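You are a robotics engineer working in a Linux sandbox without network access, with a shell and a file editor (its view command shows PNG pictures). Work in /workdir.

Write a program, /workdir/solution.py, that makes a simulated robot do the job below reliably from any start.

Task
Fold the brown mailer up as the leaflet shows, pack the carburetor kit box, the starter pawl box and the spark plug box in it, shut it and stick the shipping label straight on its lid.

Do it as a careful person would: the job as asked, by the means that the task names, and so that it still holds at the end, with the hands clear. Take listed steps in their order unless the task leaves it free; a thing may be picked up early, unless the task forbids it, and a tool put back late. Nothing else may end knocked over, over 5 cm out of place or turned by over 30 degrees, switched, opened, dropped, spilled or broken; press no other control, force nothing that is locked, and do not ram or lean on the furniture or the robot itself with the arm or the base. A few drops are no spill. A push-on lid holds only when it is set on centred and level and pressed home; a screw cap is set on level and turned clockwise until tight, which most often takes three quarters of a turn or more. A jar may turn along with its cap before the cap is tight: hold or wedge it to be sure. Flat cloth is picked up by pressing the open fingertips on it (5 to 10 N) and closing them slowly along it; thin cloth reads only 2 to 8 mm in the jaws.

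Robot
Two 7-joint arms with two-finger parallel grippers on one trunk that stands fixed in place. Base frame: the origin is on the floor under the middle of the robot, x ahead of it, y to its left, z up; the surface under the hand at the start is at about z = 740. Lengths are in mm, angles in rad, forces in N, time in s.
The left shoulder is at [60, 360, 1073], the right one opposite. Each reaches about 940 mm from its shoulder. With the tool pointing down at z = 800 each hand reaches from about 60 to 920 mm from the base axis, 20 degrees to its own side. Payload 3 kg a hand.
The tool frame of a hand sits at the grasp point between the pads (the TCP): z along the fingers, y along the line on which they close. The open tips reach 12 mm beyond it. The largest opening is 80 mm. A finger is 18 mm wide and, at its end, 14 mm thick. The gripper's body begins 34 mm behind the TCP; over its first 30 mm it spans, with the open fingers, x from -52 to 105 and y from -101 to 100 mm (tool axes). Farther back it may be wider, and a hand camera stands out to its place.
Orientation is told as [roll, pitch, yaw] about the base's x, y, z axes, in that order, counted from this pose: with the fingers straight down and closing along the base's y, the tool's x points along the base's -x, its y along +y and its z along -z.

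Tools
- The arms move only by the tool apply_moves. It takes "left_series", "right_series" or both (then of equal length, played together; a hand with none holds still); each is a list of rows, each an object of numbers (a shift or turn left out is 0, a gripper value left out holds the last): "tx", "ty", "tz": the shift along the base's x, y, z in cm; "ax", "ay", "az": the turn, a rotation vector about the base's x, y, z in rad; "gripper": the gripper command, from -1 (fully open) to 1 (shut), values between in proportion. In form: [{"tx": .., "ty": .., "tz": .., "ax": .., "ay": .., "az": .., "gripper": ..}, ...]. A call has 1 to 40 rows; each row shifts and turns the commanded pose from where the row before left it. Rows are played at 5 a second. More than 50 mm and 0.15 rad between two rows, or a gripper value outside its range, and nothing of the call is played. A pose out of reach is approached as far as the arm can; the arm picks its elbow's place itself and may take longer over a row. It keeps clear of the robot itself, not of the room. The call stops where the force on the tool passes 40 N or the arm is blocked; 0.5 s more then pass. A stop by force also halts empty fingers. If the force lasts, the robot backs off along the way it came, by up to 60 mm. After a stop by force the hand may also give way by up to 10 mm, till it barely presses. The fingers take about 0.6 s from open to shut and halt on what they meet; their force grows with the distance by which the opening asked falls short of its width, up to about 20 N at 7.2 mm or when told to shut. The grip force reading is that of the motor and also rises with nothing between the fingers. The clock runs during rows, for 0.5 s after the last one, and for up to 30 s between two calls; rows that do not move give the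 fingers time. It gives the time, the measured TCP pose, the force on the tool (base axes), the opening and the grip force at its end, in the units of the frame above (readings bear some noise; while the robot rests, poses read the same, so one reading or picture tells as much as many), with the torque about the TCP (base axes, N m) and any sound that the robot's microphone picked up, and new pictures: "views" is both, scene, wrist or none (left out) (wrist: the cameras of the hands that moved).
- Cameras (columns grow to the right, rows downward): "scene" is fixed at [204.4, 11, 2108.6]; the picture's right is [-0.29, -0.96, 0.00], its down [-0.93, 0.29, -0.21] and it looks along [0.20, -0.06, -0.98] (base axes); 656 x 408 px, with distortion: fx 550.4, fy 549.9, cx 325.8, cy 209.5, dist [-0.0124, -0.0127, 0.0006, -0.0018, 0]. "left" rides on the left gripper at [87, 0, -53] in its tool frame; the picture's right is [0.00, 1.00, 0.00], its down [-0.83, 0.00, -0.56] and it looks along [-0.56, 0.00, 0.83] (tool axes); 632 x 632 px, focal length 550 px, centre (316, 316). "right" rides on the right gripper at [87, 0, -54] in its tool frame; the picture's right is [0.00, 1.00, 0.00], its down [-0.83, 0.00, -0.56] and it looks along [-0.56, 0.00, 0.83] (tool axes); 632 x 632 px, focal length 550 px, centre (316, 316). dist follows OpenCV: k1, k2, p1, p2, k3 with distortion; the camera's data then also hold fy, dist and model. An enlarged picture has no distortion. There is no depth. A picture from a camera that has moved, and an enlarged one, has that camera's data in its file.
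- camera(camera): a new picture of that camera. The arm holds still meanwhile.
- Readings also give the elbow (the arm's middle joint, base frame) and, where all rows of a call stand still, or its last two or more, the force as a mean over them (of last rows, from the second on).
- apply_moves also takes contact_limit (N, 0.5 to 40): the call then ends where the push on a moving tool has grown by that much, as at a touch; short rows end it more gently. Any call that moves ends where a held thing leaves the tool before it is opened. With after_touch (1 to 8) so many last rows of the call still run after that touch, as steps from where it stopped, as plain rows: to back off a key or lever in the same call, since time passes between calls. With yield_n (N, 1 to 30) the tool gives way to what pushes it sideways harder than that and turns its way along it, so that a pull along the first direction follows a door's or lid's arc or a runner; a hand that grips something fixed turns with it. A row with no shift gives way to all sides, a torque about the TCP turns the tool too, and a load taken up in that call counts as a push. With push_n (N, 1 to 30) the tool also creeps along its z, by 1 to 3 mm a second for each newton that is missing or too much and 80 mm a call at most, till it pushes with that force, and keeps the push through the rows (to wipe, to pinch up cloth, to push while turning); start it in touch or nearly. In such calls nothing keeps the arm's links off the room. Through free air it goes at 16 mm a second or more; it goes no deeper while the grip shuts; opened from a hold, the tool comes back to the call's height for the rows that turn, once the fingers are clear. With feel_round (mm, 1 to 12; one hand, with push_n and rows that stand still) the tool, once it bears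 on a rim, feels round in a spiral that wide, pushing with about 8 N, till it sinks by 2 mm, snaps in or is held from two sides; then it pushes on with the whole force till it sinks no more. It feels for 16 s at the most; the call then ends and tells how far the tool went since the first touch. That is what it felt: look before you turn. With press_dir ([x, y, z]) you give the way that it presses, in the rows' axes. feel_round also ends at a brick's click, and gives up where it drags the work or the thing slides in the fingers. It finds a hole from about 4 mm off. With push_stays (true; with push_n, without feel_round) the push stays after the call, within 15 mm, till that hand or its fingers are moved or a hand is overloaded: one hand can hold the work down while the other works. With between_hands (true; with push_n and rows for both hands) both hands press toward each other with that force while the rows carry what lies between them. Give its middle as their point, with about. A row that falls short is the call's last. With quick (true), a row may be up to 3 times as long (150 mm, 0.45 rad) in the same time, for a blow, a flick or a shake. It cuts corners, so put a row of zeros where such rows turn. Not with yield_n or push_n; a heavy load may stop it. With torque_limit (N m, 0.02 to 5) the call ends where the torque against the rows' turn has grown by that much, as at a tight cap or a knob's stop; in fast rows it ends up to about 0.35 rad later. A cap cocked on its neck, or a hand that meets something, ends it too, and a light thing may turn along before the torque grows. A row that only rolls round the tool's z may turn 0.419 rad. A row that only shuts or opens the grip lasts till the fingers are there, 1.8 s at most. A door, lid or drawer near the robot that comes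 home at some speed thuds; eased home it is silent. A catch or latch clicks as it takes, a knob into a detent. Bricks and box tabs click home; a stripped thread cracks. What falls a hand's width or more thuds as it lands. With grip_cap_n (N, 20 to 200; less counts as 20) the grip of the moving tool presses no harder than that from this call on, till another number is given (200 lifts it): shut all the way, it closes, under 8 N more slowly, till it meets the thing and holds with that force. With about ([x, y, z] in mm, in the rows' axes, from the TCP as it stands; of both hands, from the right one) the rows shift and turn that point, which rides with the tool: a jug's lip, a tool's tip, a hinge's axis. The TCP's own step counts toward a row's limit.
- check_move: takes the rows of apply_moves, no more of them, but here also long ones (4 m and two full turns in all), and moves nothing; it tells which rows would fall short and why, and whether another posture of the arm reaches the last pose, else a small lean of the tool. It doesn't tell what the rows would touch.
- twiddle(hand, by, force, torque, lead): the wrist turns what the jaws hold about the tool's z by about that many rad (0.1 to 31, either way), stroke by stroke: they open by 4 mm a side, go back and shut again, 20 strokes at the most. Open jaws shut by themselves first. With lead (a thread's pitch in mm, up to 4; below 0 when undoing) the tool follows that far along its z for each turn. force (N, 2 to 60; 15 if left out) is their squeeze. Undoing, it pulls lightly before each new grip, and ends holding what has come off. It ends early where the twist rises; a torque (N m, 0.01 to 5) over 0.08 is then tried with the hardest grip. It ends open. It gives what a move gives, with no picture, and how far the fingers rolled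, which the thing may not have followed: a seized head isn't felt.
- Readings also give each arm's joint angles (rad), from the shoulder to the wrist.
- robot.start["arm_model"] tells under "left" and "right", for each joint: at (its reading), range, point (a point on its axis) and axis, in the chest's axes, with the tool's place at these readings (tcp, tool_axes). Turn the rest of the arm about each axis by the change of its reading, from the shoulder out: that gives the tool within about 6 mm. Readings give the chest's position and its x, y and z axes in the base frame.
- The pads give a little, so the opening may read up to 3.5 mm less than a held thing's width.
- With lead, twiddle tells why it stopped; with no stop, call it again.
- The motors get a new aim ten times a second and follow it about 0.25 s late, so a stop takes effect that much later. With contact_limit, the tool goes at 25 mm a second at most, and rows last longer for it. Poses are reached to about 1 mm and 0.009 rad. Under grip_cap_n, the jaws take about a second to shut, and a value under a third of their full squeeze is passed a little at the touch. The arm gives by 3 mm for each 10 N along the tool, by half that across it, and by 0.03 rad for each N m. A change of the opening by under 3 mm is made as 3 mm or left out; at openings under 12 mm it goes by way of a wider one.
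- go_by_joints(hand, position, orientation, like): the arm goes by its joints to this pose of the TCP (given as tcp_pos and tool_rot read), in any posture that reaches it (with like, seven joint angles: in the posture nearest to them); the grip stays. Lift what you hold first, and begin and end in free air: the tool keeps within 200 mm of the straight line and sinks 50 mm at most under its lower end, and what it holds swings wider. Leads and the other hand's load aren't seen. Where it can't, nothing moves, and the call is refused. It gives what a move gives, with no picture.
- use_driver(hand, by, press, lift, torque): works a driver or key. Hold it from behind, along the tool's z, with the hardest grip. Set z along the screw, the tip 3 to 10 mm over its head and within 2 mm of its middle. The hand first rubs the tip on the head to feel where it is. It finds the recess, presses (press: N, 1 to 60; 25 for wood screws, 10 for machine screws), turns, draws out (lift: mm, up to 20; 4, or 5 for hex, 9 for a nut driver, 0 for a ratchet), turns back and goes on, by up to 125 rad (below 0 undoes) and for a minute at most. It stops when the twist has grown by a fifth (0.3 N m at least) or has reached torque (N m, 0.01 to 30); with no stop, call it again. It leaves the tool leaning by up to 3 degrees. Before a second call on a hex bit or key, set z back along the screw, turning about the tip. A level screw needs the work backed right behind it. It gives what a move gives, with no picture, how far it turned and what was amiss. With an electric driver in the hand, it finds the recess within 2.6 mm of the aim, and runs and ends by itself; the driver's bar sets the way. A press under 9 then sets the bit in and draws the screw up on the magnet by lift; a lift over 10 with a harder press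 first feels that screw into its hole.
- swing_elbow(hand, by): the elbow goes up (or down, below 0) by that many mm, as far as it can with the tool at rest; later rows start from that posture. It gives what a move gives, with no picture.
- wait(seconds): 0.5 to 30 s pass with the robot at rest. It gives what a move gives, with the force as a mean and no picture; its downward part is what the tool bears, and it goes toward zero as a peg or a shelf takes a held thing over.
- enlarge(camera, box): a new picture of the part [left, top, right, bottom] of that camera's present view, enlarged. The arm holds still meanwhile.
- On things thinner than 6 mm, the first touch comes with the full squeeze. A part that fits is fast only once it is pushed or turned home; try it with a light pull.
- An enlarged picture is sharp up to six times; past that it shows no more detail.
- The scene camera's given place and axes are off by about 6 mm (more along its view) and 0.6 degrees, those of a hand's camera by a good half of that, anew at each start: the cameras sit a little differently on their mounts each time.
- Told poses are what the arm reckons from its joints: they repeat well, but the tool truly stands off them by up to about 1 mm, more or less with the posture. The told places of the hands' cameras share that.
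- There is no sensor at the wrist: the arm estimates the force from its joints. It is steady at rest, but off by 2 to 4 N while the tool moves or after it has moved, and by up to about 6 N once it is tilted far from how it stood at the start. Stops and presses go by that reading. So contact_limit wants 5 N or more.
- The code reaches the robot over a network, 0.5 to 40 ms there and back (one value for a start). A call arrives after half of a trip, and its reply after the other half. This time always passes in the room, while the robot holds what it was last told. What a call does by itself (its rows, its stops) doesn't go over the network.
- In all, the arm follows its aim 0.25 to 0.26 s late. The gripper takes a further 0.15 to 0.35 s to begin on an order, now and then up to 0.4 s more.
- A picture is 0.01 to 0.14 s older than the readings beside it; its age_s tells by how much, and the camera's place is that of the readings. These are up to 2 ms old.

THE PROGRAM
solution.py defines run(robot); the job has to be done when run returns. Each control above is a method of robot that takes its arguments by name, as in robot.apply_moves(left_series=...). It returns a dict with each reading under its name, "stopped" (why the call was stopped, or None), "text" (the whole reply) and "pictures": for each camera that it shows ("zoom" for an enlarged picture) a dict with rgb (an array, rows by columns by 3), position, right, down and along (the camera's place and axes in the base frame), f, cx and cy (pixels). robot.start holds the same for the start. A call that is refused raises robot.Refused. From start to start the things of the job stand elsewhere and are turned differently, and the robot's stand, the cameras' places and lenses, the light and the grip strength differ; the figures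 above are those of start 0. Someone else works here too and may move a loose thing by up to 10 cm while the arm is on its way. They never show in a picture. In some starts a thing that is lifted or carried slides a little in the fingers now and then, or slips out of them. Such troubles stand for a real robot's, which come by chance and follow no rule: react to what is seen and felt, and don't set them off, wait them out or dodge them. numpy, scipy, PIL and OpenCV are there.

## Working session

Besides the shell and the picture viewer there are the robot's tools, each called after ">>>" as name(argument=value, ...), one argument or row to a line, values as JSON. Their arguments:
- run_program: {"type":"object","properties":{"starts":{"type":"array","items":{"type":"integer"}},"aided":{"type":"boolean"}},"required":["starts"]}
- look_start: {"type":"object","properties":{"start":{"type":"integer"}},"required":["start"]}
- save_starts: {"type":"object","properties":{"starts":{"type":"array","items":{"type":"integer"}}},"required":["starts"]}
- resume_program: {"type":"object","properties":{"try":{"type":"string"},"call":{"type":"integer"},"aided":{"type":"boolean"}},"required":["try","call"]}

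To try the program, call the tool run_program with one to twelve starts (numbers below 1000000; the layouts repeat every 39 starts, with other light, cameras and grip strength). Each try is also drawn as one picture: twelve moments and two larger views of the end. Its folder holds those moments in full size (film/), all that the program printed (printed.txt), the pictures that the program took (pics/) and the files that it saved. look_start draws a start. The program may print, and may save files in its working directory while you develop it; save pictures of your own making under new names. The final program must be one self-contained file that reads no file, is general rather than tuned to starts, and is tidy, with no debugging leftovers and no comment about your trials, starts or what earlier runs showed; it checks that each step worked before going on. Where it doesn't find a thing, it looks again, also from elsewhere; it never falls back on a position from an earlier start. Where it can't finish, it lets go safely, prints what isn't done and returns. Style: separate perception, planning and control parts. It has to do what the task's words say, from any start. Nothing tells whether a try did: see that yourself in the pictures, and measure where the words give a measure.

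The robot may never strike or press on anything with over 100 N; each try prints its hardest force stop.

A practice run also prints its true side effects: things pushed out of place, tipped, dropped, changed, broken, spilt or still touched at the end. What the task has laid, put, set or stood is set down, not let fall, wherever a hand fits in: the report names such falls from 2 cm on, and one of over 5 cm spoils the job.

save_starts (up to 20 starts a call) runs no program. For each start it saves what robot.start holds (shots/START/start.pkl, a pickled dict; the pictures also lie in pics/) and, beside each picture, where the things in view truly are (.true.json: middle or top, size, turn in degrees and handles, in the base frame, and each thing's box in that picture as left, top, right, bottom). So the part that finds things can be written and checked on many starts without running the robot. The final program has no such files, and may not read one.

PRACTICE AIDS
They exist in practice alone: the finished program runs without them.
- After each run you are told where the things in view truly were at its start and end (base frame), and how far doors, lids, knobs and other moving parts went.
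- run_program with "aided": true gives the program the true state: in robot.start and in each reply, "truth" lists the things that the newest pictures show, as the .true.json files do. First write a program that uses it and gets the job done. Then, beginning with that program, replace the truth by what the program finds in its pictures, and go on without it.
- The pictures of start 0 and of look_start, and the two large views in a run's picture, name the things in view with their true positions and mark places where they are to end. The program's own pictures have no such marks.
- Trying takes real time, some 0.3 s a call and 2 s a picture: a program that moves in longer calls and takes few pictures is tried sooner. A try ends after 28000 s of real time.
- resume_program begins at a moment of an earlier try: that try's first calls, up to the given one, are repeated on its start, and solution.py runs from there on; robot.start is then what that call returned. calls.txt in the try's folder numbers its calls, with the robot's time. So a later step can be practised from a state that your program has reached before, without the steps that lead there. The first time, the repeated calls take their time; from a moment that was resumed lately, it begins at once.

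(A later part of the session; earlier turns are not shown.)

```bash
cd /workdir; cat src/30_planning.py
```

```text
# ======================================================================================
# Planning
# ======================================================================================

TABLE_FRAME = Frame((0, 0), -90)         # the mailer is worked on with its front toward the robot
FREE_DEPTH = 465                         # the blank keeps to this much of the table
LEAFLET_DEPTH = 522                      # the leaflet stands behind this much of it
MIDDLE = vec(0, 60)                      # the flat blank's centre of weight
FOOTPRINT_CELL = 4.0


def rest_pose(hand):
    return TABLE_FRAME.of(hand).pose(390, 510, 230, 90, width=80)


def viewing_pose(hand, target, turn, height=260):
    """A pose within easy reach from which the hand's camera sees the table round a point."""
    ahead = 0.67 * (height + 66) - 100
    pose = Frame(target, -90).of(hand).pose(20 + ahead * sin(turn), -ahead * cos(turn), height, turn, width=80)
    outward = np.clip(-SIDE[hand] * pose.p[1], -40, 440)
    return pose._replace(p=vec(np.clip(pose.p[0], 420 + max(outward - 200, 0) / 3, 700),
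                               -SIDE[hand] * outward, pose.p[2]))


def standby_pose(hand, mailer, width):
    """Beside the mailer and above the feeder, with the camera on the mailer."""
    outward = 250 - SIDE[hand] * mailer.y
    x = max(mailer.x, 60 + np.sqrt(max(430 ** 2 - (340 - outward) ** 2, 0)))
    return TABLE_FRAME.of(hand).pose(outward, x, 175, 90, (6, 0), width)


def leanest(hand, pose_at, lean):
    """The pose for the greatest lean, up to the given one, that the arm can reach."""
    while lean > 0 and slack(hand, pose_at(lean)) < 14:
        lean = max(0, lean - 1)
    return pose_at(lean)


# ---- sliding the flat blank


def footprint_map():
    """The distance from the flat blank's outline, negative inside, on a grid round its middle."""
    mask = np.zeros((200, 200), np.uint8)
    for panel in PANELS.values():
        cv2.fillConvexPoly(mask, np.round((panel.outline - MIDDLE) / FOOTPRINT_CELL + 100).astype(np.int32), 1)
    outside, inside = (cv2.distanceTransform(image, cv2.DIST_L2, 5) for image in (1 - mask, mask))
    return (outside - inside).T * FOOTPRINT_CELL


FOOTPRINT = footprint_map()
BLANK_HULL = cv2.convexHull(np.concatenate([panel.outline for panel in PANELS.values()])
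                            .astype(np.float32))[:, 0] - MIDDLE


def place_of(mailer):
    """A place of the blank is the x and y of its middle, and its yaw."""
    return vec(*mailer.frame.point(*MIDDLE)[:2], mailer.yaw)


def blank_at(place):
    return Mailer.flat(*Frame(place, place[2]).point(*-MIDDLE)[:2], wrap(place[2], -90))


def carried(places, points):
    """Points given from the blank's middle, in the base frame for each place."""
    c, s = cos(places[..., 2:]), sin(places[..., 2:])
    u, v = points.T
    return places[..., :1] + c * u - s * v, places[..., 1:2] + s * u + c * v


def footprint_distance(u, v):
    return FOOTPRINT[tuple(np.clip(axis / FOOTPRINT_CELL + 100.5, 0, 199).astype(int) for axis in (u, v))]


def clearance(places, outline):
    """The gap between the flat blank at each place and a small outline on the table."""
    points = np.concatenate([np.linspace(start, end, 4, endpoint=False)
                             for start, end in zip(outline, np.roll(outline, -1, 0))])
    c, s = cos(places[..., 2:]), sin(places[..., 2:])
    x, y = points[:, 0] - places[..., :1], points[:, 1] - places[..., 1:2]
    return footprint_distance(c * x + s * y, c * y - s * x).min(-1)


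def polygon_distance(x, y, outline):
    """A lower bound of the distance of points from a convex outline; negative inside."""
    gaps = []
    for start, end in zip(outline, np.roll(outline, -1, 0)):
        normal = unit((end - start)[::-1] * (1, -1))
        normal *= np.sign(normal @ (start - outline.mean(0)))
        gaps.append((x - start[0]) * normal[0] + (y - start[1]) * normal[1])
    return np.max(gaps, 0)


def panel_depth(points):
    """How far points, given from the blank's middle, lie within their panels."""
    return -np.min([polygon_distance(*(points + MIDDLE).T, panel.outline) for panel in PANELS.values()], 0)


def outline_gap(one, other):
    """A lower bound of the gap between two convex outlines; negative where they overlap."""
    def rim(outline):
        return np.linspace(outline, np.roll(outline, -1, 0), 8, endpoint=False).reshape(-1, 2).T

    return min(polygon_distance(*rim(one), other).min(), polygon_distance(*rim(other), one).min())


class WorkPlaces(NamedTuple):
    """The mailer's x and y for the front wall, for the back wall, for the sides, and from the packing on."""

    front: tuple
    back: tuple
    sides: tuple
    packing: tuple

    @property
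    def swept(self):
        stops = [place_of(Mailer.flat(*place, -90)) for place in self[:3]]
        return np.r_[np.linspace(*stops[:2], 3), np.linspace(*stops[1:], 6)]

    def gap(self, box):
        """How far a box is from where the mailer will go, and from the room that the left hand needs."""
        room = (Frame(self.back, -90).outline(rectangle(-225, 0, 255, 305)),
                Frame(self.packing, -90).outline(rectangle(-215, 215, -110, 260)))
        return min(clearance(self.swept, box.outline).min(), *(outline_gap(box.outline, area) for area in room))


def plan_work_places(edge, feeder, present_y):
    """The front wall has to overhang the table, and the right hand needs room beside the feeder."""
    back = np.clip(430, edge + 60, edge + 100)
    least_y = max(np.clip(present_y, -50, 0), np.interp(back, (430, 520), (-50, 60)))
    packing_y = np.interp(edge, (370, 450), (-40, 40))
    options = []
    for y, farther, aside in itertools.product(np.arange(least_y, least_y + 240, 20), range(0, 161, 20), (0, 30, 60)):
        x = back + farther
        cramped = 360 - np.hypot(x - 145, 234 - abs(y + aside))
        places = WorkPlaces((edge + 100, y), (back, y), (x, y + aside),
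                            (min(x, max(edge + 70, 440)), np.clip(packing_y, y + aside - 110, y + aside)))
        options.append((y + aside + farther / 3 + 10 * max(cramped, 0) + 10 * max(x - 520, 0), places))
    for _, places in sorted(options):
        room = [Frame(places.sides, -90).outline(area)
                for area in (rectangle(0, 326, -110, 150), rectangle(0, 405, -22, 22))]
        if min(clearance(places.swept, feeder).min(), *(outline_gap(area, feeder) for area in room)) > 14:
            return places
    raise Failed("there is no room to work beside the label feeder")


def boxes_in_the_way(paths, work, boxes):
    """For each box and each path, whether it would be run into, there or later on."""
    return np.array([(clearance(paths, box.outline).min(-1) < 14) | (work.gap(box) < 22) for box in boxes])


def plan_slide(start, work, edge, feeder, boxes):
    """Places that take the blank to the table's edge, round the feeder and round most boxes."""
    goal = place_of(Mailer.flat(*work.front, -90))
    shortest = wrap(goal[2] - start[2])
    turns = [shortest] + [shortest - 360 * np.sign(shortest)] * int(abs(shortest) > 110)
    shares = [(0, 1), (0, 0), (1, 1), (0, 0.5), (0.5, 1), (0.5, 0.5)]
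    stations = [(start[:2] + goal[:2]) / 2, start[:2],
                *itertools.product(np.arange(edge + 60, edge + 320, 25), np.arange(-240, 280, 25))]
    corners = np.array([[start, (*station, start[2] + turn * early), (*station, start[2] + turn * late),
                         (*goal[:2], start[2] + turn)]
                        for turn in turns for early, late in shares for station in stations])

    def sampled(corners, counts):
        return np.concatenate([np.linspace(corners[..., leg, :], corners[..., leg + 1, :], count + 1, axis=-2)[..., 1:, :]
                               for leg, count in enumerate(counts)], -2)

    paths = sampled(corners, (8, 4 + int(max(map(abs, turns)) / 14), 8))
    reach, present = carried(paths, BLANK_HULL)[0], carried(start, BLANK_HULL)[0]
    trespass = np.max([min(16, clearance(start, feeder) - 2) - clearance(paths, feeder),
                       reach.max(-1) - max(edge + FREE_DEPTH, present.max() + 3),
                       min(180, present.min() - 3) - reach.min(-1),
                       min(edge + 50, start[0] - 3) - paths[..., 0]], 0).max(-1)
    legs = np.linalg.norm(np.diff(corners, axis=1) * (1, 1, 2.5), axis=2)
    best = np.argmin(legs.sum(1) + 100 * np.maximum(trespass, 0) + 300 * boxes_in_the_way(paths, work, boxes).sum(0))
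    return np.r_[[start], sampled(corners[best], np.ceil(legs[best] / 12).astype(int))]


@functools.cache
def stroke_grasps():
    """Pairs of points well within panels of the blank, each with the way from its first to its second."""
    grasps = [(vec(u, v) + np.outer((-half, half), (cos(angle), sin(angle))), angle)
              for u, v, half, angle in itertools.product(range(-60, 61, 15), range(-60, 61, 15), (115, 130),
                                                         range(0, 360, 15))]
    depths = panel_depth(np.concatenate([points for points, _ in grasps])).reshape(-1, 2).min(1)
    return list(itertools.compress(grasps, depths > 19))


def plan_stroke(path, edge, feeder):
    """Two points of the blank to press on, and for how many places of the path they serve."""
    best = (-1, -np.inf, None)
    for points, angle in stroke_grasps():
        skew = wrap(path[:, 2] + angle + 90)
        x, y = carried(path, points)
        hand = np.array([(0, -100), (0, -50), (0, 0), (0, 50), (0, 100), (55, 0), (105, 0)])
        right = carried(np.c_[x[:, 1], y[:, 1], skew - 90], hand)
        fits = ((abs(skew) < 46) & (x.min(1) > max(edge + 18, 300)) & (x.max(1) < min(edge + 400, 790))
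                & (y[:, 0] > -130) & (y[:, 1] < 130) & (polygon_distance(*right, feeder).min(1) > 34))
        count = int(np.argmin(np.r_[fits, False]))
        merit = -np.linalg.norm(points.mean(0)) - abs(skew[:max(count, 1)]).max()
        if (count, merit) > best[:2]:
            best = (count, merit, (points, angle))
    return best[0], best[2]


def pressing_poses(place, grasp, height):
    """Both hands on their points of the blank."""
    points, angle = grasp
    yaw = wrap(place[2] + angle, -90)
    return {hand: Frame((x, y), yaw).of(hand).pose(0, 0, height, 90)
            for hand, x, y in zip(HANDS, *carried(place, points))}


# ---- the small boxes


def plan_parking(box, others, path, work, edge):
    """The nearest free spot for a box, out of the way; None if there is none."""
    spots = [box._replace(x=x, y=y) for x in np.arange(edge + 70, min(edge + 390, 790), 20)
             for y in np.arange(160, 561, 20) if np.hypot(x - 60, y - 360) > 380]
    for spot in sorted(spots, key=lambda spot: np.hypot(spot.x - box.x, spot.y - box.y)):
        if (all(outline_gap(spot.outline, other.outline) > 40 for other in others)
                and min(clearance(path, spot.outline).min(), work.gap(spot)) > 38):
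            return spot
    return None


def box_grasp(hand, box, above, opening, lean=None):
    """The fingers round the top of a box, `above` higher and `opening` wider than it.

    Unless `lean` is given, the hand leans toward its shoulder no more than the arm's reach asks for.
    """
    if lean is None:
        return leanest(hand, lambda upright: box_grasp(hand, box, above, opening, 20 - upright), 20)
    shoulder = vec(60, -360 * SIDE[hand], box.floor)
    facing = bearing(box.x - shoulder[0], box.y - shoulder[1]) + 15 * SIDE[hand]
    frame = Frame((box.x, box.y), wrap(box.yaw, facing, 180) - 90, height=box.floor)
    inward = unit(frame.local(shoulder)[:2])
    return frame.pose(0, 0, box.size[2] - 10 + above, 0, inward * lean, box.size[1] + opening)


def overreach(hand, box, edge):
    """How much nearer a box must be for the upright hand to get round it, clear of the leaflet."""
    return max(box.x + 102 * abs(sin(box.yaw)) + 20 * abs(cos(box.yaw)) - edge - LEAFLET_DEPTH,
               4 - slack(hand, box_grasp(hand, box, 0, 0, lean=0)))


def plan_drawing(hand, box, outlines, edge):
    """Where to draw a box so that the hand gets round it."""
    nearer = overreach(hand, box, edge) + 20
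    spots = [box._replace(x=box.x - nearer, y=box.y + nearer * aside) for aside in (0, 0.6, -0.6, 1.3, -1.3)]
    return max(spots, key=lambda spot: min(30, *(outline_gap(spot.outline, outline) for outline in outlines))
               - 10 * max(overreach(hand, spot, edge), 0))


def box_lookout(hand, box, edge):
    return box_grasp(hand, box._replace(yaw=0) if overreach(hand, box, edge) > 0 else box, 125, 16)


def round_the_lid(hand, mailer, start, end):
    """The way from one pose to another that keeps to the side of the open mailer."""
    beside = -SIDE[hand] * max(265 - SIDE[hand] * mailer.y, *(-SIDE[hand] * pose.p[1] for pose in (start, end)))
    if max(start.p[0], end.p[0]) < mailer.x + 30:
        return [end]
    return [pose._replace(p=vec(max(pose.p[0], 440), beside, pose.p[2])) for pose in (start, end)] + [end]


# where the boxes go: across the mailer, lean of the hand, height of the fingertips
PACKING = {"carburetor kit box": (-40, 12, 16.5),
           "starter pawl box": (44, -12, 15.5),
           "spark plug box": (4, 0, 25.5)}


def packing_pose(frame, name, above, width):
    u, lean, height = PACKING[name]
    return frame.pose(u, 4, height + above, 0, (lean, 0), width)


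# ---- the front and back walls; `end` is -1 for the front one and 1 for the back one


def behind(frame, end, distance, height, lean, up=0, width=14):
    """Fingers side by side outside a wall, their leading edge (`up` from the tips) at a place."""
    return frame.pose(0, end * distance, height, 180, (0, end * lean), width, (-9 * end, 0, TIP - up))


def under_front_wall(frame, angle):
    """The free edge of the front wall rides on the sides of the fingers."""
    return behind(frame, -1, WALL_CREASE + 64.1 * cos(angle), 64.1 * sin(angle), np.interp(angle, (0, 18), (28, 33)),
                  np.interp(angle, (0, 52), (13, 9)))


def on_wall(frame, end, angle):
    """The fingertips push on the outside of a wall."""
    lean = np.interp(angle, (55, 120), (35, 44)) if end < 0 else np.interp(angle, (125, 145), (40, 38))
    off = CARD / 2 + max(0, 18 * sin(lean + angle - 180))
    return behind(frame, end, WALL_CREASE + 56 * cos(angle) + off * sin(angle),
                  CARD / 2 + 56 * sin(angle) - off * cos(angle), lean)


FAR_PINCH = 126                          # so far across, a hand takes the other half of the front wall


def wall_pinch(frame, width, roll=0, height=36):
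    """The fingers round the front wall; `roll` tips the mailer about its side crease under this hand."""
    return frame.pose(SIDE_CREASE - 33 * cos(roll) + height * sin(roll), -WALL_CREASE - height * sin(5),
                      33 * sin(roll) + height * cos(roll), 90, (17 + roll, -5), width)


def tipping_blank(frame, pinch, angle):
    """The right hand's pinch with the blank tipped onto its far right corner."""
    pivot, turn = frame.point(142, 219), rotation(frame.way(-0.55, 0.83), angle)
    return Pose.from_axes("right", pivot + turn @ (pinch.p - pivot), turn @ pinch.axes, pinch.width)


def scoop(frame, u, height):
    """The outer pad of the open left hand, slanted like a shovel, beside the tuck flap."""
    return frame.pose(u, 277, height, 180, (38, 0), 80, (0, 40, TIP))


def scoop_swing(frame, angle):
    """The pad carries the tuck flap round the back crease, and gets behind it on the way."""
    radius = np.interp(angle, (10, 55, 75, 105), (211, 213, 204, 199))
    u = np.interp(angle, (55, 80), (82, 62))
    sideways = np.interp(angle, (11, 25, 60, 90), (38, 48, 48, 25))
    return leanest("left", lambda away: frame.pose(
        u, WALL_CREASE + radius * cos(angle), CARD / 2 + radius * sin(angle), 180, (sideways, away), 80,
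        (-9, 40, TIP - np.interp(angle, (11, 25, 60, 90), (28, 25, 25, 12)))), np.interp(angle, (25, 60), (0, 32)))


def behind_flap(frame, angle):
    return leanest("left", lambda lean: behind(frame, 1, WALL_CREASE + 212 * cos(angle), 212 * sin(angle), lean), 35)


def way_behind_lid(frame, wall):
    """Down beside the tuck flap of the half-raised lid, and under it toward the back wall."""
    edge = WALL_CREASE + (WALL + LID + FLAP) * cos(wall)
    stops = ((10, 12, 128, 22), (84, 12, 115, 22), (84, 12, 32, 22), (20, 8, 30, 22), (0, -32, 30, 35))
    return [leanest("left", functools.partial(behind, frame.moved(aside), 1, edge + beyond, height), lean)
            for aside, beyond, height, lean in stops]


# ---- the ears


def on_ear(frame, end, wall, angle, gap=0):
    """A finger on the outside of an ear, for the angles of its wall and of the ear itself."""
    up, inward = vec(0, end * cos(wall), sin(wall)), vec(0, -end * sin(wall), cos(wall))
    along, outside = cos(angle) * X + sin(angle) * inward, sin(angle) * X - cos(angle) * inward
    touch = (vec(EAR_CREASE, end * WALL_CREASE, CARD / 2) + (34 - 38 * cos(wall) * sin(angle)) * up
             + np.interp(angle, (90, 130), (41, 47)) * along + (CARD / 2 + gap) * outside)
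    if end < 0:
        turn = np.interp(angle, (60, 150), (0, -18))
        half = FINGER * abs(sin(angle - turn)) + 9 * abs(cos(angle - turn))
        return frame.pose(*(touch + half * outside)[:2], 35, turn)
    lean, swing = np.interp(angle, (0, 30, 60, 100, 150), (30, 19, 11, 9, 14)), np.clip(angle, 0, 90)
    return frame.pose(*(touch - (touch[2] - 35) * np.radians(lean) * along)[:2], 35, 90 - swing,
                      lean * vec(cos(swing), -sin(swing)), 80, (np.interp(angle, (85, 100), (0, -9)), -40, TIP))


def strip_holder(frame, height):
    return frame.pose(185, 0, height, 90, (18, 0), 80)


def on_ear_top(frame, wall, above=0):
    """A fingertip on the top edge of a folded back ear, for the angle of the back wall."""
    return frame.pose(96.5, WALL_CREASE + 60.3 * cos(wall) - 33 * sin(wall) - 2,
                      CARD / 2 + 60.3 * sin(wall) + 33 * cos(wall) + above, 0, (0, -8), 80, (0, 46.6, TIP))


# ---- the side walls


def under_strip(frame, u, height):
    return frame.pose(u, 0, height, 0, (20, 0), 36, (0, 18 + FINGER, TIP - 16))


def on_side(frame, outer, top, inner, radius, lean, width=None, sink=0):
    """The inner finger on the inner wall, `radius` from its crease, for the strip's three angles.

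    Without a width, the other finger backs the outer wall.
    """
    def way(angle):
        return vec(cos(angle), sin(angle))

    slope = outer + top + inner
    crease = vec(SIDE_CREASE, CARD / 2) + 65 * way(outer) + 6.5 * way(outer + top)
    if slope < 90 - lean:
        touch, face, up = crease + 61.8 * way(slope), FINGER, 61.8 - radius
    else:
        touch, face, up = crease + radius * way(slope) + CARD / 2 * way(slope - 90), FINGER * (slope < 180 - lean), 0
    if width is None:
        width = (101.9 + touch[1] * cos(outer) - touch[0]) / cos(lean)
    return frame.pose(touch[0], 0, touch[1] - sink, 0, (lean, 0), width, (0, width / 2 + face, TIP - up))


# arguments of on_side
SIDE_RAISING = ((35, 8, 7, 46, 20, 36), (45, 13, 12, 46, 20, 36))
SIDE_CREASING = ((60, 15, 15, 44, 18, 36), (80, 20, 15, 42, 12, 36), (60, 13, 12, 44, 18, 36),
                 (40, 9, 9, 46, 20, 36), (32, 6, 6, 46, 20, 36))
SIDE_OVER_EARS = ((60, 20, 15, 44, 20, 42), (75, 30, 15, 42, 22, 49), (85, 44, 14, 40, 24, 49),
                  (88, 57, 15, 40, 24, 49), (89.5, 64, 16, 40, 24))
SIDE_DOWN = ((89.5, 80, 16, 40, 24), (89.5, 90, 26, 40, 19), (89.5, 94, 38, 40, 13), (89.5, 95, 52, 40, 6),
             (89.5, 94, 65, 41, 0))


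def squeezing(frame, height, width):
    """The hand leans inward, so that the closing finger lifts the inner wall's tabs over the base."""
    return frame.pose(107, 0, height, 0, (-14, 0), width, (0, -width / 2, TIP))


def round_side(frame, height, width):
    """The fingers round a doubled side wall."""
    return frame.pose(100.9 - max(width, 9.3) / 2, 0, height, width=width)


# ---- the lid


def lid_hands(mailer):
    """The hand that works the lid, which must not be cramped, and the one that holds the rim."""
    return HANDS if np.hypot(mailer.x - 60, mailer.y - 360) > 490 else HANDS[::-1]


class Lid:
    """The lid's hinge, its way up from there, its inward normal and its flap's crease."""

    def __init__(self, wall, slope):
        self.wall, self.slope = wall, slope
        self.hinge = vec(0, WALL_CREASE + WALL * cos(wall), CARD / 2 + WALL * sin(wall))
        self.up, self.inward = vec(0, cos(slope), sin(slope)), vec(0, -sin(slope), cos(slope))
        self.crease = self.hinge + LID * self.up

    @classmethod
    def of(cls, mailer):
        return cls(mailer.folds["back wall"], mailer.folds["back wall"] + mailer.folds["lid"])

    def at(self, slope):
        return Lid(self.wall, slope)


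def flap_pinch(frame, outward, lid, flap, radius, width):
    """The fingers round the tuck flap, `radius` from its crease, with the hand slanted `outward`."""
    way = vec(0, cos(lid.slope + flap), sin(lid.slope + flap))
    return frame.aimed(lid.crease + radius * way + 45 * X, -way * cos(outward) - X * sin(outward),
                       (0, -way[2], way[1]), width)


def on_wing(frame, lid, angle, back=0):
    """A finger on the outside of a lid wing."""
    def ways(angle):
        return cos(angle) * X + sin(angle) * lid.inward, sin(angle) * X - cos(angle) * lid.inward

    (along, outside), (hand_along, hand_outside) = ways(angle), ways(np.clip(angle, 0, 90))
    lean = np.interp(angle, (0, 90, 150), (18, 28, 52))
    fingers = -cos(lean) * lid.up - sin(lean) * hand_along
    touch = (lid.hinge + WING_CREASE * X + 72 * lid.up + np.interp(angle, (90, 130), (41, 46)) * along
             + CARD / 2 * outside)
    return frame.aimed(touch - back * fingers, fingers, -hand_outside, 30,
                       (np.interp(angle, (85, 100), (0, -9)), -15, TIP))


def rim_holder(frame, height):
    return frame.pose(96, -25, height, 90, (38, 0), 40, (-9, 0, TIP))


def peg(frame, lid, flap, loose=0, back=0):
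    """One fingertip on the tuck flap and one on the lid, which keeps the flap folded."""
    def pose(rake):
        spread = 180 - flap - rake
        way = vec(0, cos(lid.slope + flap), sin(lid.slope + flap))
        fingers = vec(0, cos(lid.slope + 180 - rake), sin(lid.slope + 180 - rake))
        width = 34 * sin(spread) + max(0, 34 * cos(spread)) * np.tan(np.radians(rake)) + 3.4 + loose
        touch = lid.crease + 34 * way + CARD / 2 * vec(0, way[2], -way[1]) + 15 * X
        touch -= (back + max(0, -FINGER * np.tan(np.radians(90 - spread)))) * fingers
        return frame.aimed(touch, fingers, (0, fingers[2], -fingers[1]), width, (0, width / 2, TIP))

    best = np.interp(lid.slope, (55, 90, 120, 160), (0, 18, 33, 38))
    return leanest(frame.hand, lambda spare: pose(best - 15 + spare), 15)


def on_lid(frame, v, height, lean=0):
    """The back fingertip on the lid."""
    return frame.pose(15, v, height, 90, (0, -lean), 56, (0, -28, TIP))


# ---- the label


class Nip(NamedTuple):
    """How the right hand holds the label: its lean toward the free end, and its skew in the pads' plane."""

    lean: float
    skew: float

    def pose(self, frame, v, height, width=0):
        """The pose with the tip of the lower pad at a place in the label's frame."""
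        up = vec(0, -sin(self.lean), cos(self.lean))
        return frame.aimed((0, v, height), -cos(self.skew) * up - sin(self.skew) * X, (0, -up[2], up[1]),
                           width, (0, width / 2, TIP))


def plan_nip(arm, label):
    """The way of holding the label that keeps the arm's joints well within their ranges."""
    def merit(nip):
        joints = arm.posture(nip.pose(label, -40, -13), 45)
        raised = nip.pose(label, -20, 120)
        return (min(arm.ease(joints, nip.pose(label, -40, -13)), arm.ease(arm.reach(joints, raised), raised), 0.22)
                - abs(nip.lean - 45) / 200 - abs(nip.skew) / 250)

    return max((Nip(lean, skew) for lean in (45, 38) for skew in (0, -20, 20)), key=merit)


def label_lookout(frame):
    """The left camera beyond the hanging label, facing its printed side."""
    return frame.of("left").pose(110, 110, 150, 135, width=80)
```

```bash
cd /workdir; sed -n 1,340p src/50_job.py
```

```text
# ======================================================================================
# The job
# ======================================================================================

ENDS = {-1: "front", 1: "back"}
STRIP = ("outer wall", "wall top", "inner wall")
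LID_CREASES = ("back wall", "lid", "tuck flap")
ATTEMPTS = 5


class Step(NamedTuple):
    name: str
    action: object
    creases: tuple = ()


class Workplace:
    """What is known of the things on the table, and the motions that several steps share."""

    def __init__(self, robot):
        self.arms = Arms(robot)
        self.eyes = Eyes(self.arms)
        self.mailer = self.edge = self.label = self.places = None
        self.boxes = {}
        self.views = []                  # the newest pictures of the mailer
        self.load = None                 # the hand that holds a box, and that box's name

    def frame(self, hand):
        return self.mailer.frame.of(hand)

    def fold(self, crease):
        return self.mailer.folds[crease]

    @property
    def feeder(self):
        return self.label.outline(FEEDER)

    # ---- looking

    def look(self, worked=None):
        """Find the mailer anew; `worked` gives the expected angles of creases that have moved."""
        expected = self.mailer.folded(worked or {})
        self.views = self.eyes.around(expected)
        mailer = track_mailer(self.views, expected, worked or {})
        if mailer is None:
            raise Failed("the mailer is not where it was expected")
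        self.mailer = mailer

    def look_again(self, creases):
        """Find the mailer after a mishap, from more and more places."""
        self.views = [self.eyes.take("scene"), *self.eyes.around(self.mailer)]
        for hand, target in itertools.product(HANDS, (self.mailer[:2], (self.edge + 250, 0))):
            mailer = track_mailer(self.views, self.mailer, {crease: self.fold(crease) for crease in creases})
            if mailer:
                self.mailer = mailer
                return
            self.views += self.view_from(hand, target, 90, 330)
            self.arms.travel(hand, rest_pose(hand))
        raise Failed("the mailer is nowhere to be seen")

    def confirm(self):
        """Make sure, just before touching it, that the mailer has not been moved."""
        seen = track_mailer(self.eyes.around(self.mailer), self.mailer, {})
        if seen and np.any(abs(wrap(vec(*seen[:3]) - self.mailer[:3])) > (6, 6, 3.5)):
            self.mailer = seen
            raise Failed("the mailer has been moved")

    def check(self, crease, least):
        if self.fold(crease) < least:
            raise Failed(f"the {crease} stays at {self.fold(crease):.0f} degrees")

    def view_from(self, hand, target, turn, height=260):
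        self.arms.travel(hand, viewing_pose(hand, target, turn, height))
        return [self.eyes.take(hand), self.eyes.take("scene")]

    def search(self, finder, views, hand):
        """What `finder` finds in the views, or else in new ones from all over this hand's side."""
        found = finder(views)
        for x, y in itertools.product((480, 700), (430, 230)):
            if found is None:
                views = views + self.view_from(hand, (x, -SIDE[hand] * y), 90, 300)
                found = finder(views)
        if found is None:
            raise Failed("it is nowhere to be seen")
        return found

    # ---- getting about, and holding the mailer

    def stand_by(self, *hands):
        for hand in hands:
            pose = standby_pose(hand, self.mailer, self.arms.aim[hand].width)
            if np.linalg.norm(pose.p - self.arms.aim[hand].p) > 15:
                self.arms.travel(hand, pose)

    def go_round(self, hand, pose):
        """Travel to a pose, round the lid once that may stand up."""
        path = round_the_lid(hand, self.mailer, self.arms.aim[hand], pose)
        self.arms.travel(hand, *path if self.fold("front wall") > 20 else [pose])

    def press(self, hand, pose, force, confirmed=False):
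        """Hold the card down; `pose` has the fingertips at the table's height."""
        self.arms.travel(hand, pose + 125 * Z)
        if not confirmed:
            self.confirm()
        self.arms.go(hand, *[pose + height * Z for height in (90, 60, 40, 29, 22)])
        self.arms.hold_down(hand, force)

    def pinch(self, hand, across=0):
        """Take the front wall; returns the frame in which the hand holds it."""
        frame = self.frame(hand).moved(-across)
        self.arms.travel(hand, wall_pinch(frame, 40, height=120), swivel=40)
        self.confirm()
        self.arms.go(hand, wall_pinch(frame, 40, height=70), wall_pinch(frame, 36), step=15)
        self.arms.go(hand, *[wall_pinch(frame, width) for width in (18, 18, 8, 8, 8, 0, 0, 0, 0)])
        if not 1.5 < self.arms.width(hand) < 4.5:
            raise Failed("the fingers missed the front wall")
        self.arms.forget_trail()
        return frame

    def unpinch(self, hand, frame):
        self.arms.go(hand, *[wall_pinch(frame, 30)] * 4, wall_pinch(frame, 30, height=130), step=25)
        self.arms.forget_trail()

    def is_at(self, place):
        return np.linalg.norm(vec(*place) - self.mailer[:2]) < 12 and abs(wrap(self.mailer.yaw + 90)) < 4

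    def shift(self, hand, frame, place):
        """Slide the pinched mailer along the table; returns the frame in which the hand now holds it."""
        if self.is_at(place):
            return frame
        goal = Mailer(*place, -90, self.mailer.folds)
        frame = goal.frame.of(hand).moved(*self.frame(hand).local(frame.origin)[:2])
        self.arms.go(hand, wall_pinch(frame, 0), step=8, turn=2, carrying=True)
        self.arms.forget_trail()
        self.mailer = goal
        return frame

    def bring_to(self, place):
        """Slide the mailer, by its front wall, back to a place that it has strayed far from."""
        if np.linalg.norm(vec(*place) - self.mailer[:2]) > 30 or abs(wrap(self.mailer.yaw + 90)) > 8:
            self.stand_by(*HANDS)
            held = self.pinch("right", FAR_PINCH if min(place[1], self.mailer.y) < 90 else 0)
            self.unpinch("right", self.shift("right", held, place))
            self.stand_by("right")
            self.look()

    def set_down(self, hand, box, pose_at):
        """Lower the held box till it touches, and let go; `pose_at` takes a height and an opening."""
        self.arms.go(hand, pose_at(0, box.size[1] - 8), step=5, contact_limit=8, carrying=True)
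        above = self.arms.aim[hand].p[2] - pose_at(0, 0).p[2]
        if above > box.size[2] + 12:
            raise Failed("the box is held up on its way down")
        opened = self.arms.aim[hand].grip(box.size[1] + 12)
        self.load = None
        self.arms.go(hand, *[opened] * 4, pose_at(125, opened.width), step=25)

    def set_on_table(self, hand, name, box):
        self.go_round(hand, box_grasp(hand, box, 60, -8))
        self.set_down(hand, box, lambda above, width: box_grasp(hand, box, above, width - box.size[1]))
        self.boxes[name] = box

    # ---- mishaps

    def put_back(self):
        """Set a box that is still in the hand down where it was taken."""
        hand, name = self.load
        self.load = None
        if abs(self.arms.width(hand) - self.boxes[name].size[1]) < 5.5:
            self.arms.lift(hand, max(TABLE + 125 - self.arms.aim[hand].p[2], 15))
            self.set_on_table(hand, name, self.boxes[name])

    def relieve(self, hand):
        self.arms.resume_from_measured(hand)
        if self.arms.force(hand)[2] > 9:
            self.arms.go(hand, self.arms.aim[hand] + 12 * Z)

    def let_go(self, hand):
        self.arms.grip(hand, min(self.arms.width(hand) + 24, 80))
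        if self.arms.aim[hand].p[2] < TABLE + 130:
            self.arms.go(hand, self.arms.aim[hand].drawn_back(70), step=15)

    def withdraw(self, hand):
        if self.arms.width(hand) < 15:
            raise Failed(f"the {hand} hand does not open")
        self.arms.lift(hand, max(TABLE + 190 - self.arms.aim[hand].p[2], 15))
        if self.mailer:
            self.go_round(hand, standby_pose(hand, self.mailer, self.arms.aim[hand].width))
        else:
            self.arms.unfold(hand, rest_pose(hand))

    def back_off(self, blocked):
        """Get both hands clear of the work, as far as each part of that can be done."""
        outer_first = sorted(HANDS, key=lambda hand: self.arms.aim[hand].p[1] * SIDE[hand])
        actions = [self.put_back] if self.load else [self.arms.retrace] if blocked else []
        actions += [functools.partial(action, hand) for hand in outer_first for action in (self.relieve, self.let_go)]
        for action in actions + [functools.partial(self.withdraw, hand) for hand in outer_first]:
            try:
                action()
            except Failed as failure:
                print(f"Backing off: {failure}")


class Job(Workplace):
    """The steps of the job. Each checks its result, and can be begun again after `back_off`."""

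    def steps(self):
        do = functools.partial
        return [Step("find the things", self.survey),
                Step("slide the blank to the table's edge", self.place_blank),
                Step("fold the front wall up", self.fold_front_wall, ("front wall",)),
                Step("raise the lid", self.raise_lid, LID_CREASES),
                Step("fold the back wall up", self.fold_back_wall, LID_CREASES),
                *[Step(f"fold the {hand} {ENDS[end]} ear in", do(self.fold_ear, hand, end),
                       (f"{hand} {ENDS[end]} ear",)) for hand in ("right", "left") for end in (1, -1)],
                *[Step(f"roll the {hand} side in", do(self.roll_side, hand),
                       ("back wall", *(f"{hand} {part}" for part in STRIP))) for hand in HANDS],
                *[Step(f"pack the {name}", do(self.pack, name)) for name in BOX_SIZES],
                *[Step(f"fold the {hand} lid wing in", do(self.fold_wing, hand), ("lid", f"{hand} lid wing"))
                  for hand in HANDS],
                Step("fold the tuck flap", self.fold_flap, LID_CREASES[1:]),
                Step("shut the lid", self.shut_lid, LID_CREASES[1:]),
                Step("stick the label on the lid", self.stick_label)]

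    # ---- finding the things, and sliding the blank

    def survey(self):
        for hand in HANDS:
            self.arms.unfold(hand, rest_pose(hand))
        views = [self.eyes.take(camera) for camera in ("scene", *HANDS)]
        blank = self.search(find_blank, views, "left")
        views.append(self.eyes.close_up(blank.corners))
        for hand in HANDS:
            for turn in (0, 180):
                views += self.view_from(hand, place_of(blank)[:2], turn)
            self.arms.travel(hand, rest_pose(hand))
        blank = self.eyes.calibrate(views, blank)
        if blank is None:
            raise Failed("the pictures of the blank do not agree")
        self.edge = find_table_edge(views)
        self.label = self.search(find_label, views, "right")
        for name in BOX_SIZES:
            self.boxes[name] = self.search(lambda views: find_box(views, name, self.edge), views, "left")
        self.mailer = blank

    def place_blank(self):
        self.places = plan_work_places(self.edge, self.feeder, self.mailer.y)
        for _ in range(8):
            path = plan_slide(place_of(self.mailer), self.places, self.edge, self.feeder, self.boxes.values())
            hindering = np.flatnonzero(boxes_in_the_way(path, self.places, self.boxes.values()))
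            if len(hindering):
                self.park_box(list(self.boxes)[hindering[0]], path)
            elif np.all(abs(path[-1] - path[0]) < (6, 15, 3)):
                return
            else:
                self.stroke(path)
        raise Failed("the blank does not follow the hands")

    def stroke(self, path):
        """Slide the blank under both hands, along as much of the path as they can follow."""
        count, grasp = plan_stroke(path, self.edge, self.feeder)
        if count < 2:
            raise Failed("the hands find no place on the blank")
        hovering = pressing_poses(path[0], grasp, 150)
        for hand in sorted(HANDS, key=lambda hand: -np.linalg.norm(hovering[hand].p - self.arms.aim[OTHER[hand]].p)):
            self.arms.travel(hand, hovering[hand])
        self.look()
        if np.linalg.norm(wrap(place_of(self.mailer) - path[0])) > 8:
            return
        self.arms.move({hand: [pose + height * Z for height in (110, 70, 40, 24, 16)]
                        for hand, pose in pressing_poses(path[0], grasp, 0).items()})
        self.arms.move({hand: [self.arms.aim[hand]] * 8 for hand in HANDS}, push_n=8, **DOWNWARD)
        poses = {hand: [pressing_poses(place, grasp, 0)[hand] for place in path[:count]] for hand in HANDS}
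        self.arms.move({hand: [pose + (self.arms.aim[hand].p - poses[hand][0].p) for pose in poses[hand][1:]]
                        for hand in HANDS}, step=16, push_n=8, **DOWNWARD)
        self.arms.move({hand: [self.arms.aim[hand] + height * Z for height in (12, 160)] for hand in HANDS})
        for hand in HANDS:
            self.arms.resume_from_measured(hand)
        self.mailer = blank_at(path[count - 1])
        self.look()

    # ---- the small boxes

    def other_boxes(self, name):
        return [box for other, box in self.boxes.items() if other != name]

    def find_box_again(self, name):
        """The box as seen from close above it, and the hand that stands there."""
        for _ in range(4):
            hand = "left" if self.boxes[name].y > self.mailer.y - 100 else "right"
            lookout = box_lookout(hand, self.boxes[name], self.edge)
            far = np.linalg.norm(self.arms.aim[hand].p[:2] - lookout.p[:2]) > 110
            (self.go_round if far else self.arms.travel)(hand, lookout)
            views = [self.eyes.take(hand), self.eyes.take("scene")]
            box = self.boxes[name] = self.search(lambda views: find_box(views, name, self.edge), views, hand)
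            if np.linalg.norm(box_lookout(hand, box, self.edge).p - self.arms.aim[hand].p) < 25:
                return box, hand
        raise Failed(f"the {name} does not keep still")

    def draw_box(self, hand, name):
        """Draw a box nearer under the fingertips."""
        box = self.boxes[name]
        spot = plan_drawing(hand, box, [thing.outline for thing in (self.mailer, *self.other_boxes(name))], self.edge)
        self.arms.go(hand, *[box_grasp(hand, box._replace(yaw=0), above, -box.size[1]) for above in (60, 32, 22)],
                     step=20)
        self.arms.bear(hand, 6)
        self.arms.bear(hand, 6, self.arms.aim[hand] + vec(spot.x - box.x, spot.y - box.y, 0), step=8)
        self.arms.lift(hand, 110)
        self.boxes[name] = spot

    def pick_box(self, name):
        """Lift a box; returns the hand that holds it."""
        for opening in (16, 16, 10, 16, 10):
            box, hand = self.find_box_again(name)
            if overreach(hand, box, self.edge) > 0:
                self.draw_box(hand, name)
                continue
            self.arms.go(hand, box_grasp(hand, box, 80, opening), box_grasp(hand, box, 28, opening), step=25)
            if not self.arms.go(hand, box_grasp(hand, box, 0, opening), step=5, contact_limit=8):
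                self.arms.grip(hand, box.size[1] - 8)
                if abs(self.arms.width(hand) - box.size[1]) < 5:
                    self.load = hand, name
                    self.arms.go(hand, box_grasp(hand, box, 105, -8), step=22, carrying=True)
                    return hand
                self.arms.grip(hand, box.size[1] + opening)
            self.arms.lift(hand, 100)
        raise Failed(f"the fingers do not get hold of the {name}")

    def park_box(self, name, path):
        spot = plan_parking(self.boxes[name], self.other_boxes(name), path, self.places, self.edge)
        if spot is None:
            raise Failed(f"there is no room for the {name}")
        for hand in HANDS:
            self.arms.travel(hand, rest_pose(hand))
        self.set_on_table(self.pick_box(name), name, self.boxes[name]._replace(x=spot.x, y=spot.y))

    def pack(self, name):
        if not box_in_mailer(self.views, name, self.mailer):
            self.bring_to(self.places.packing)
```

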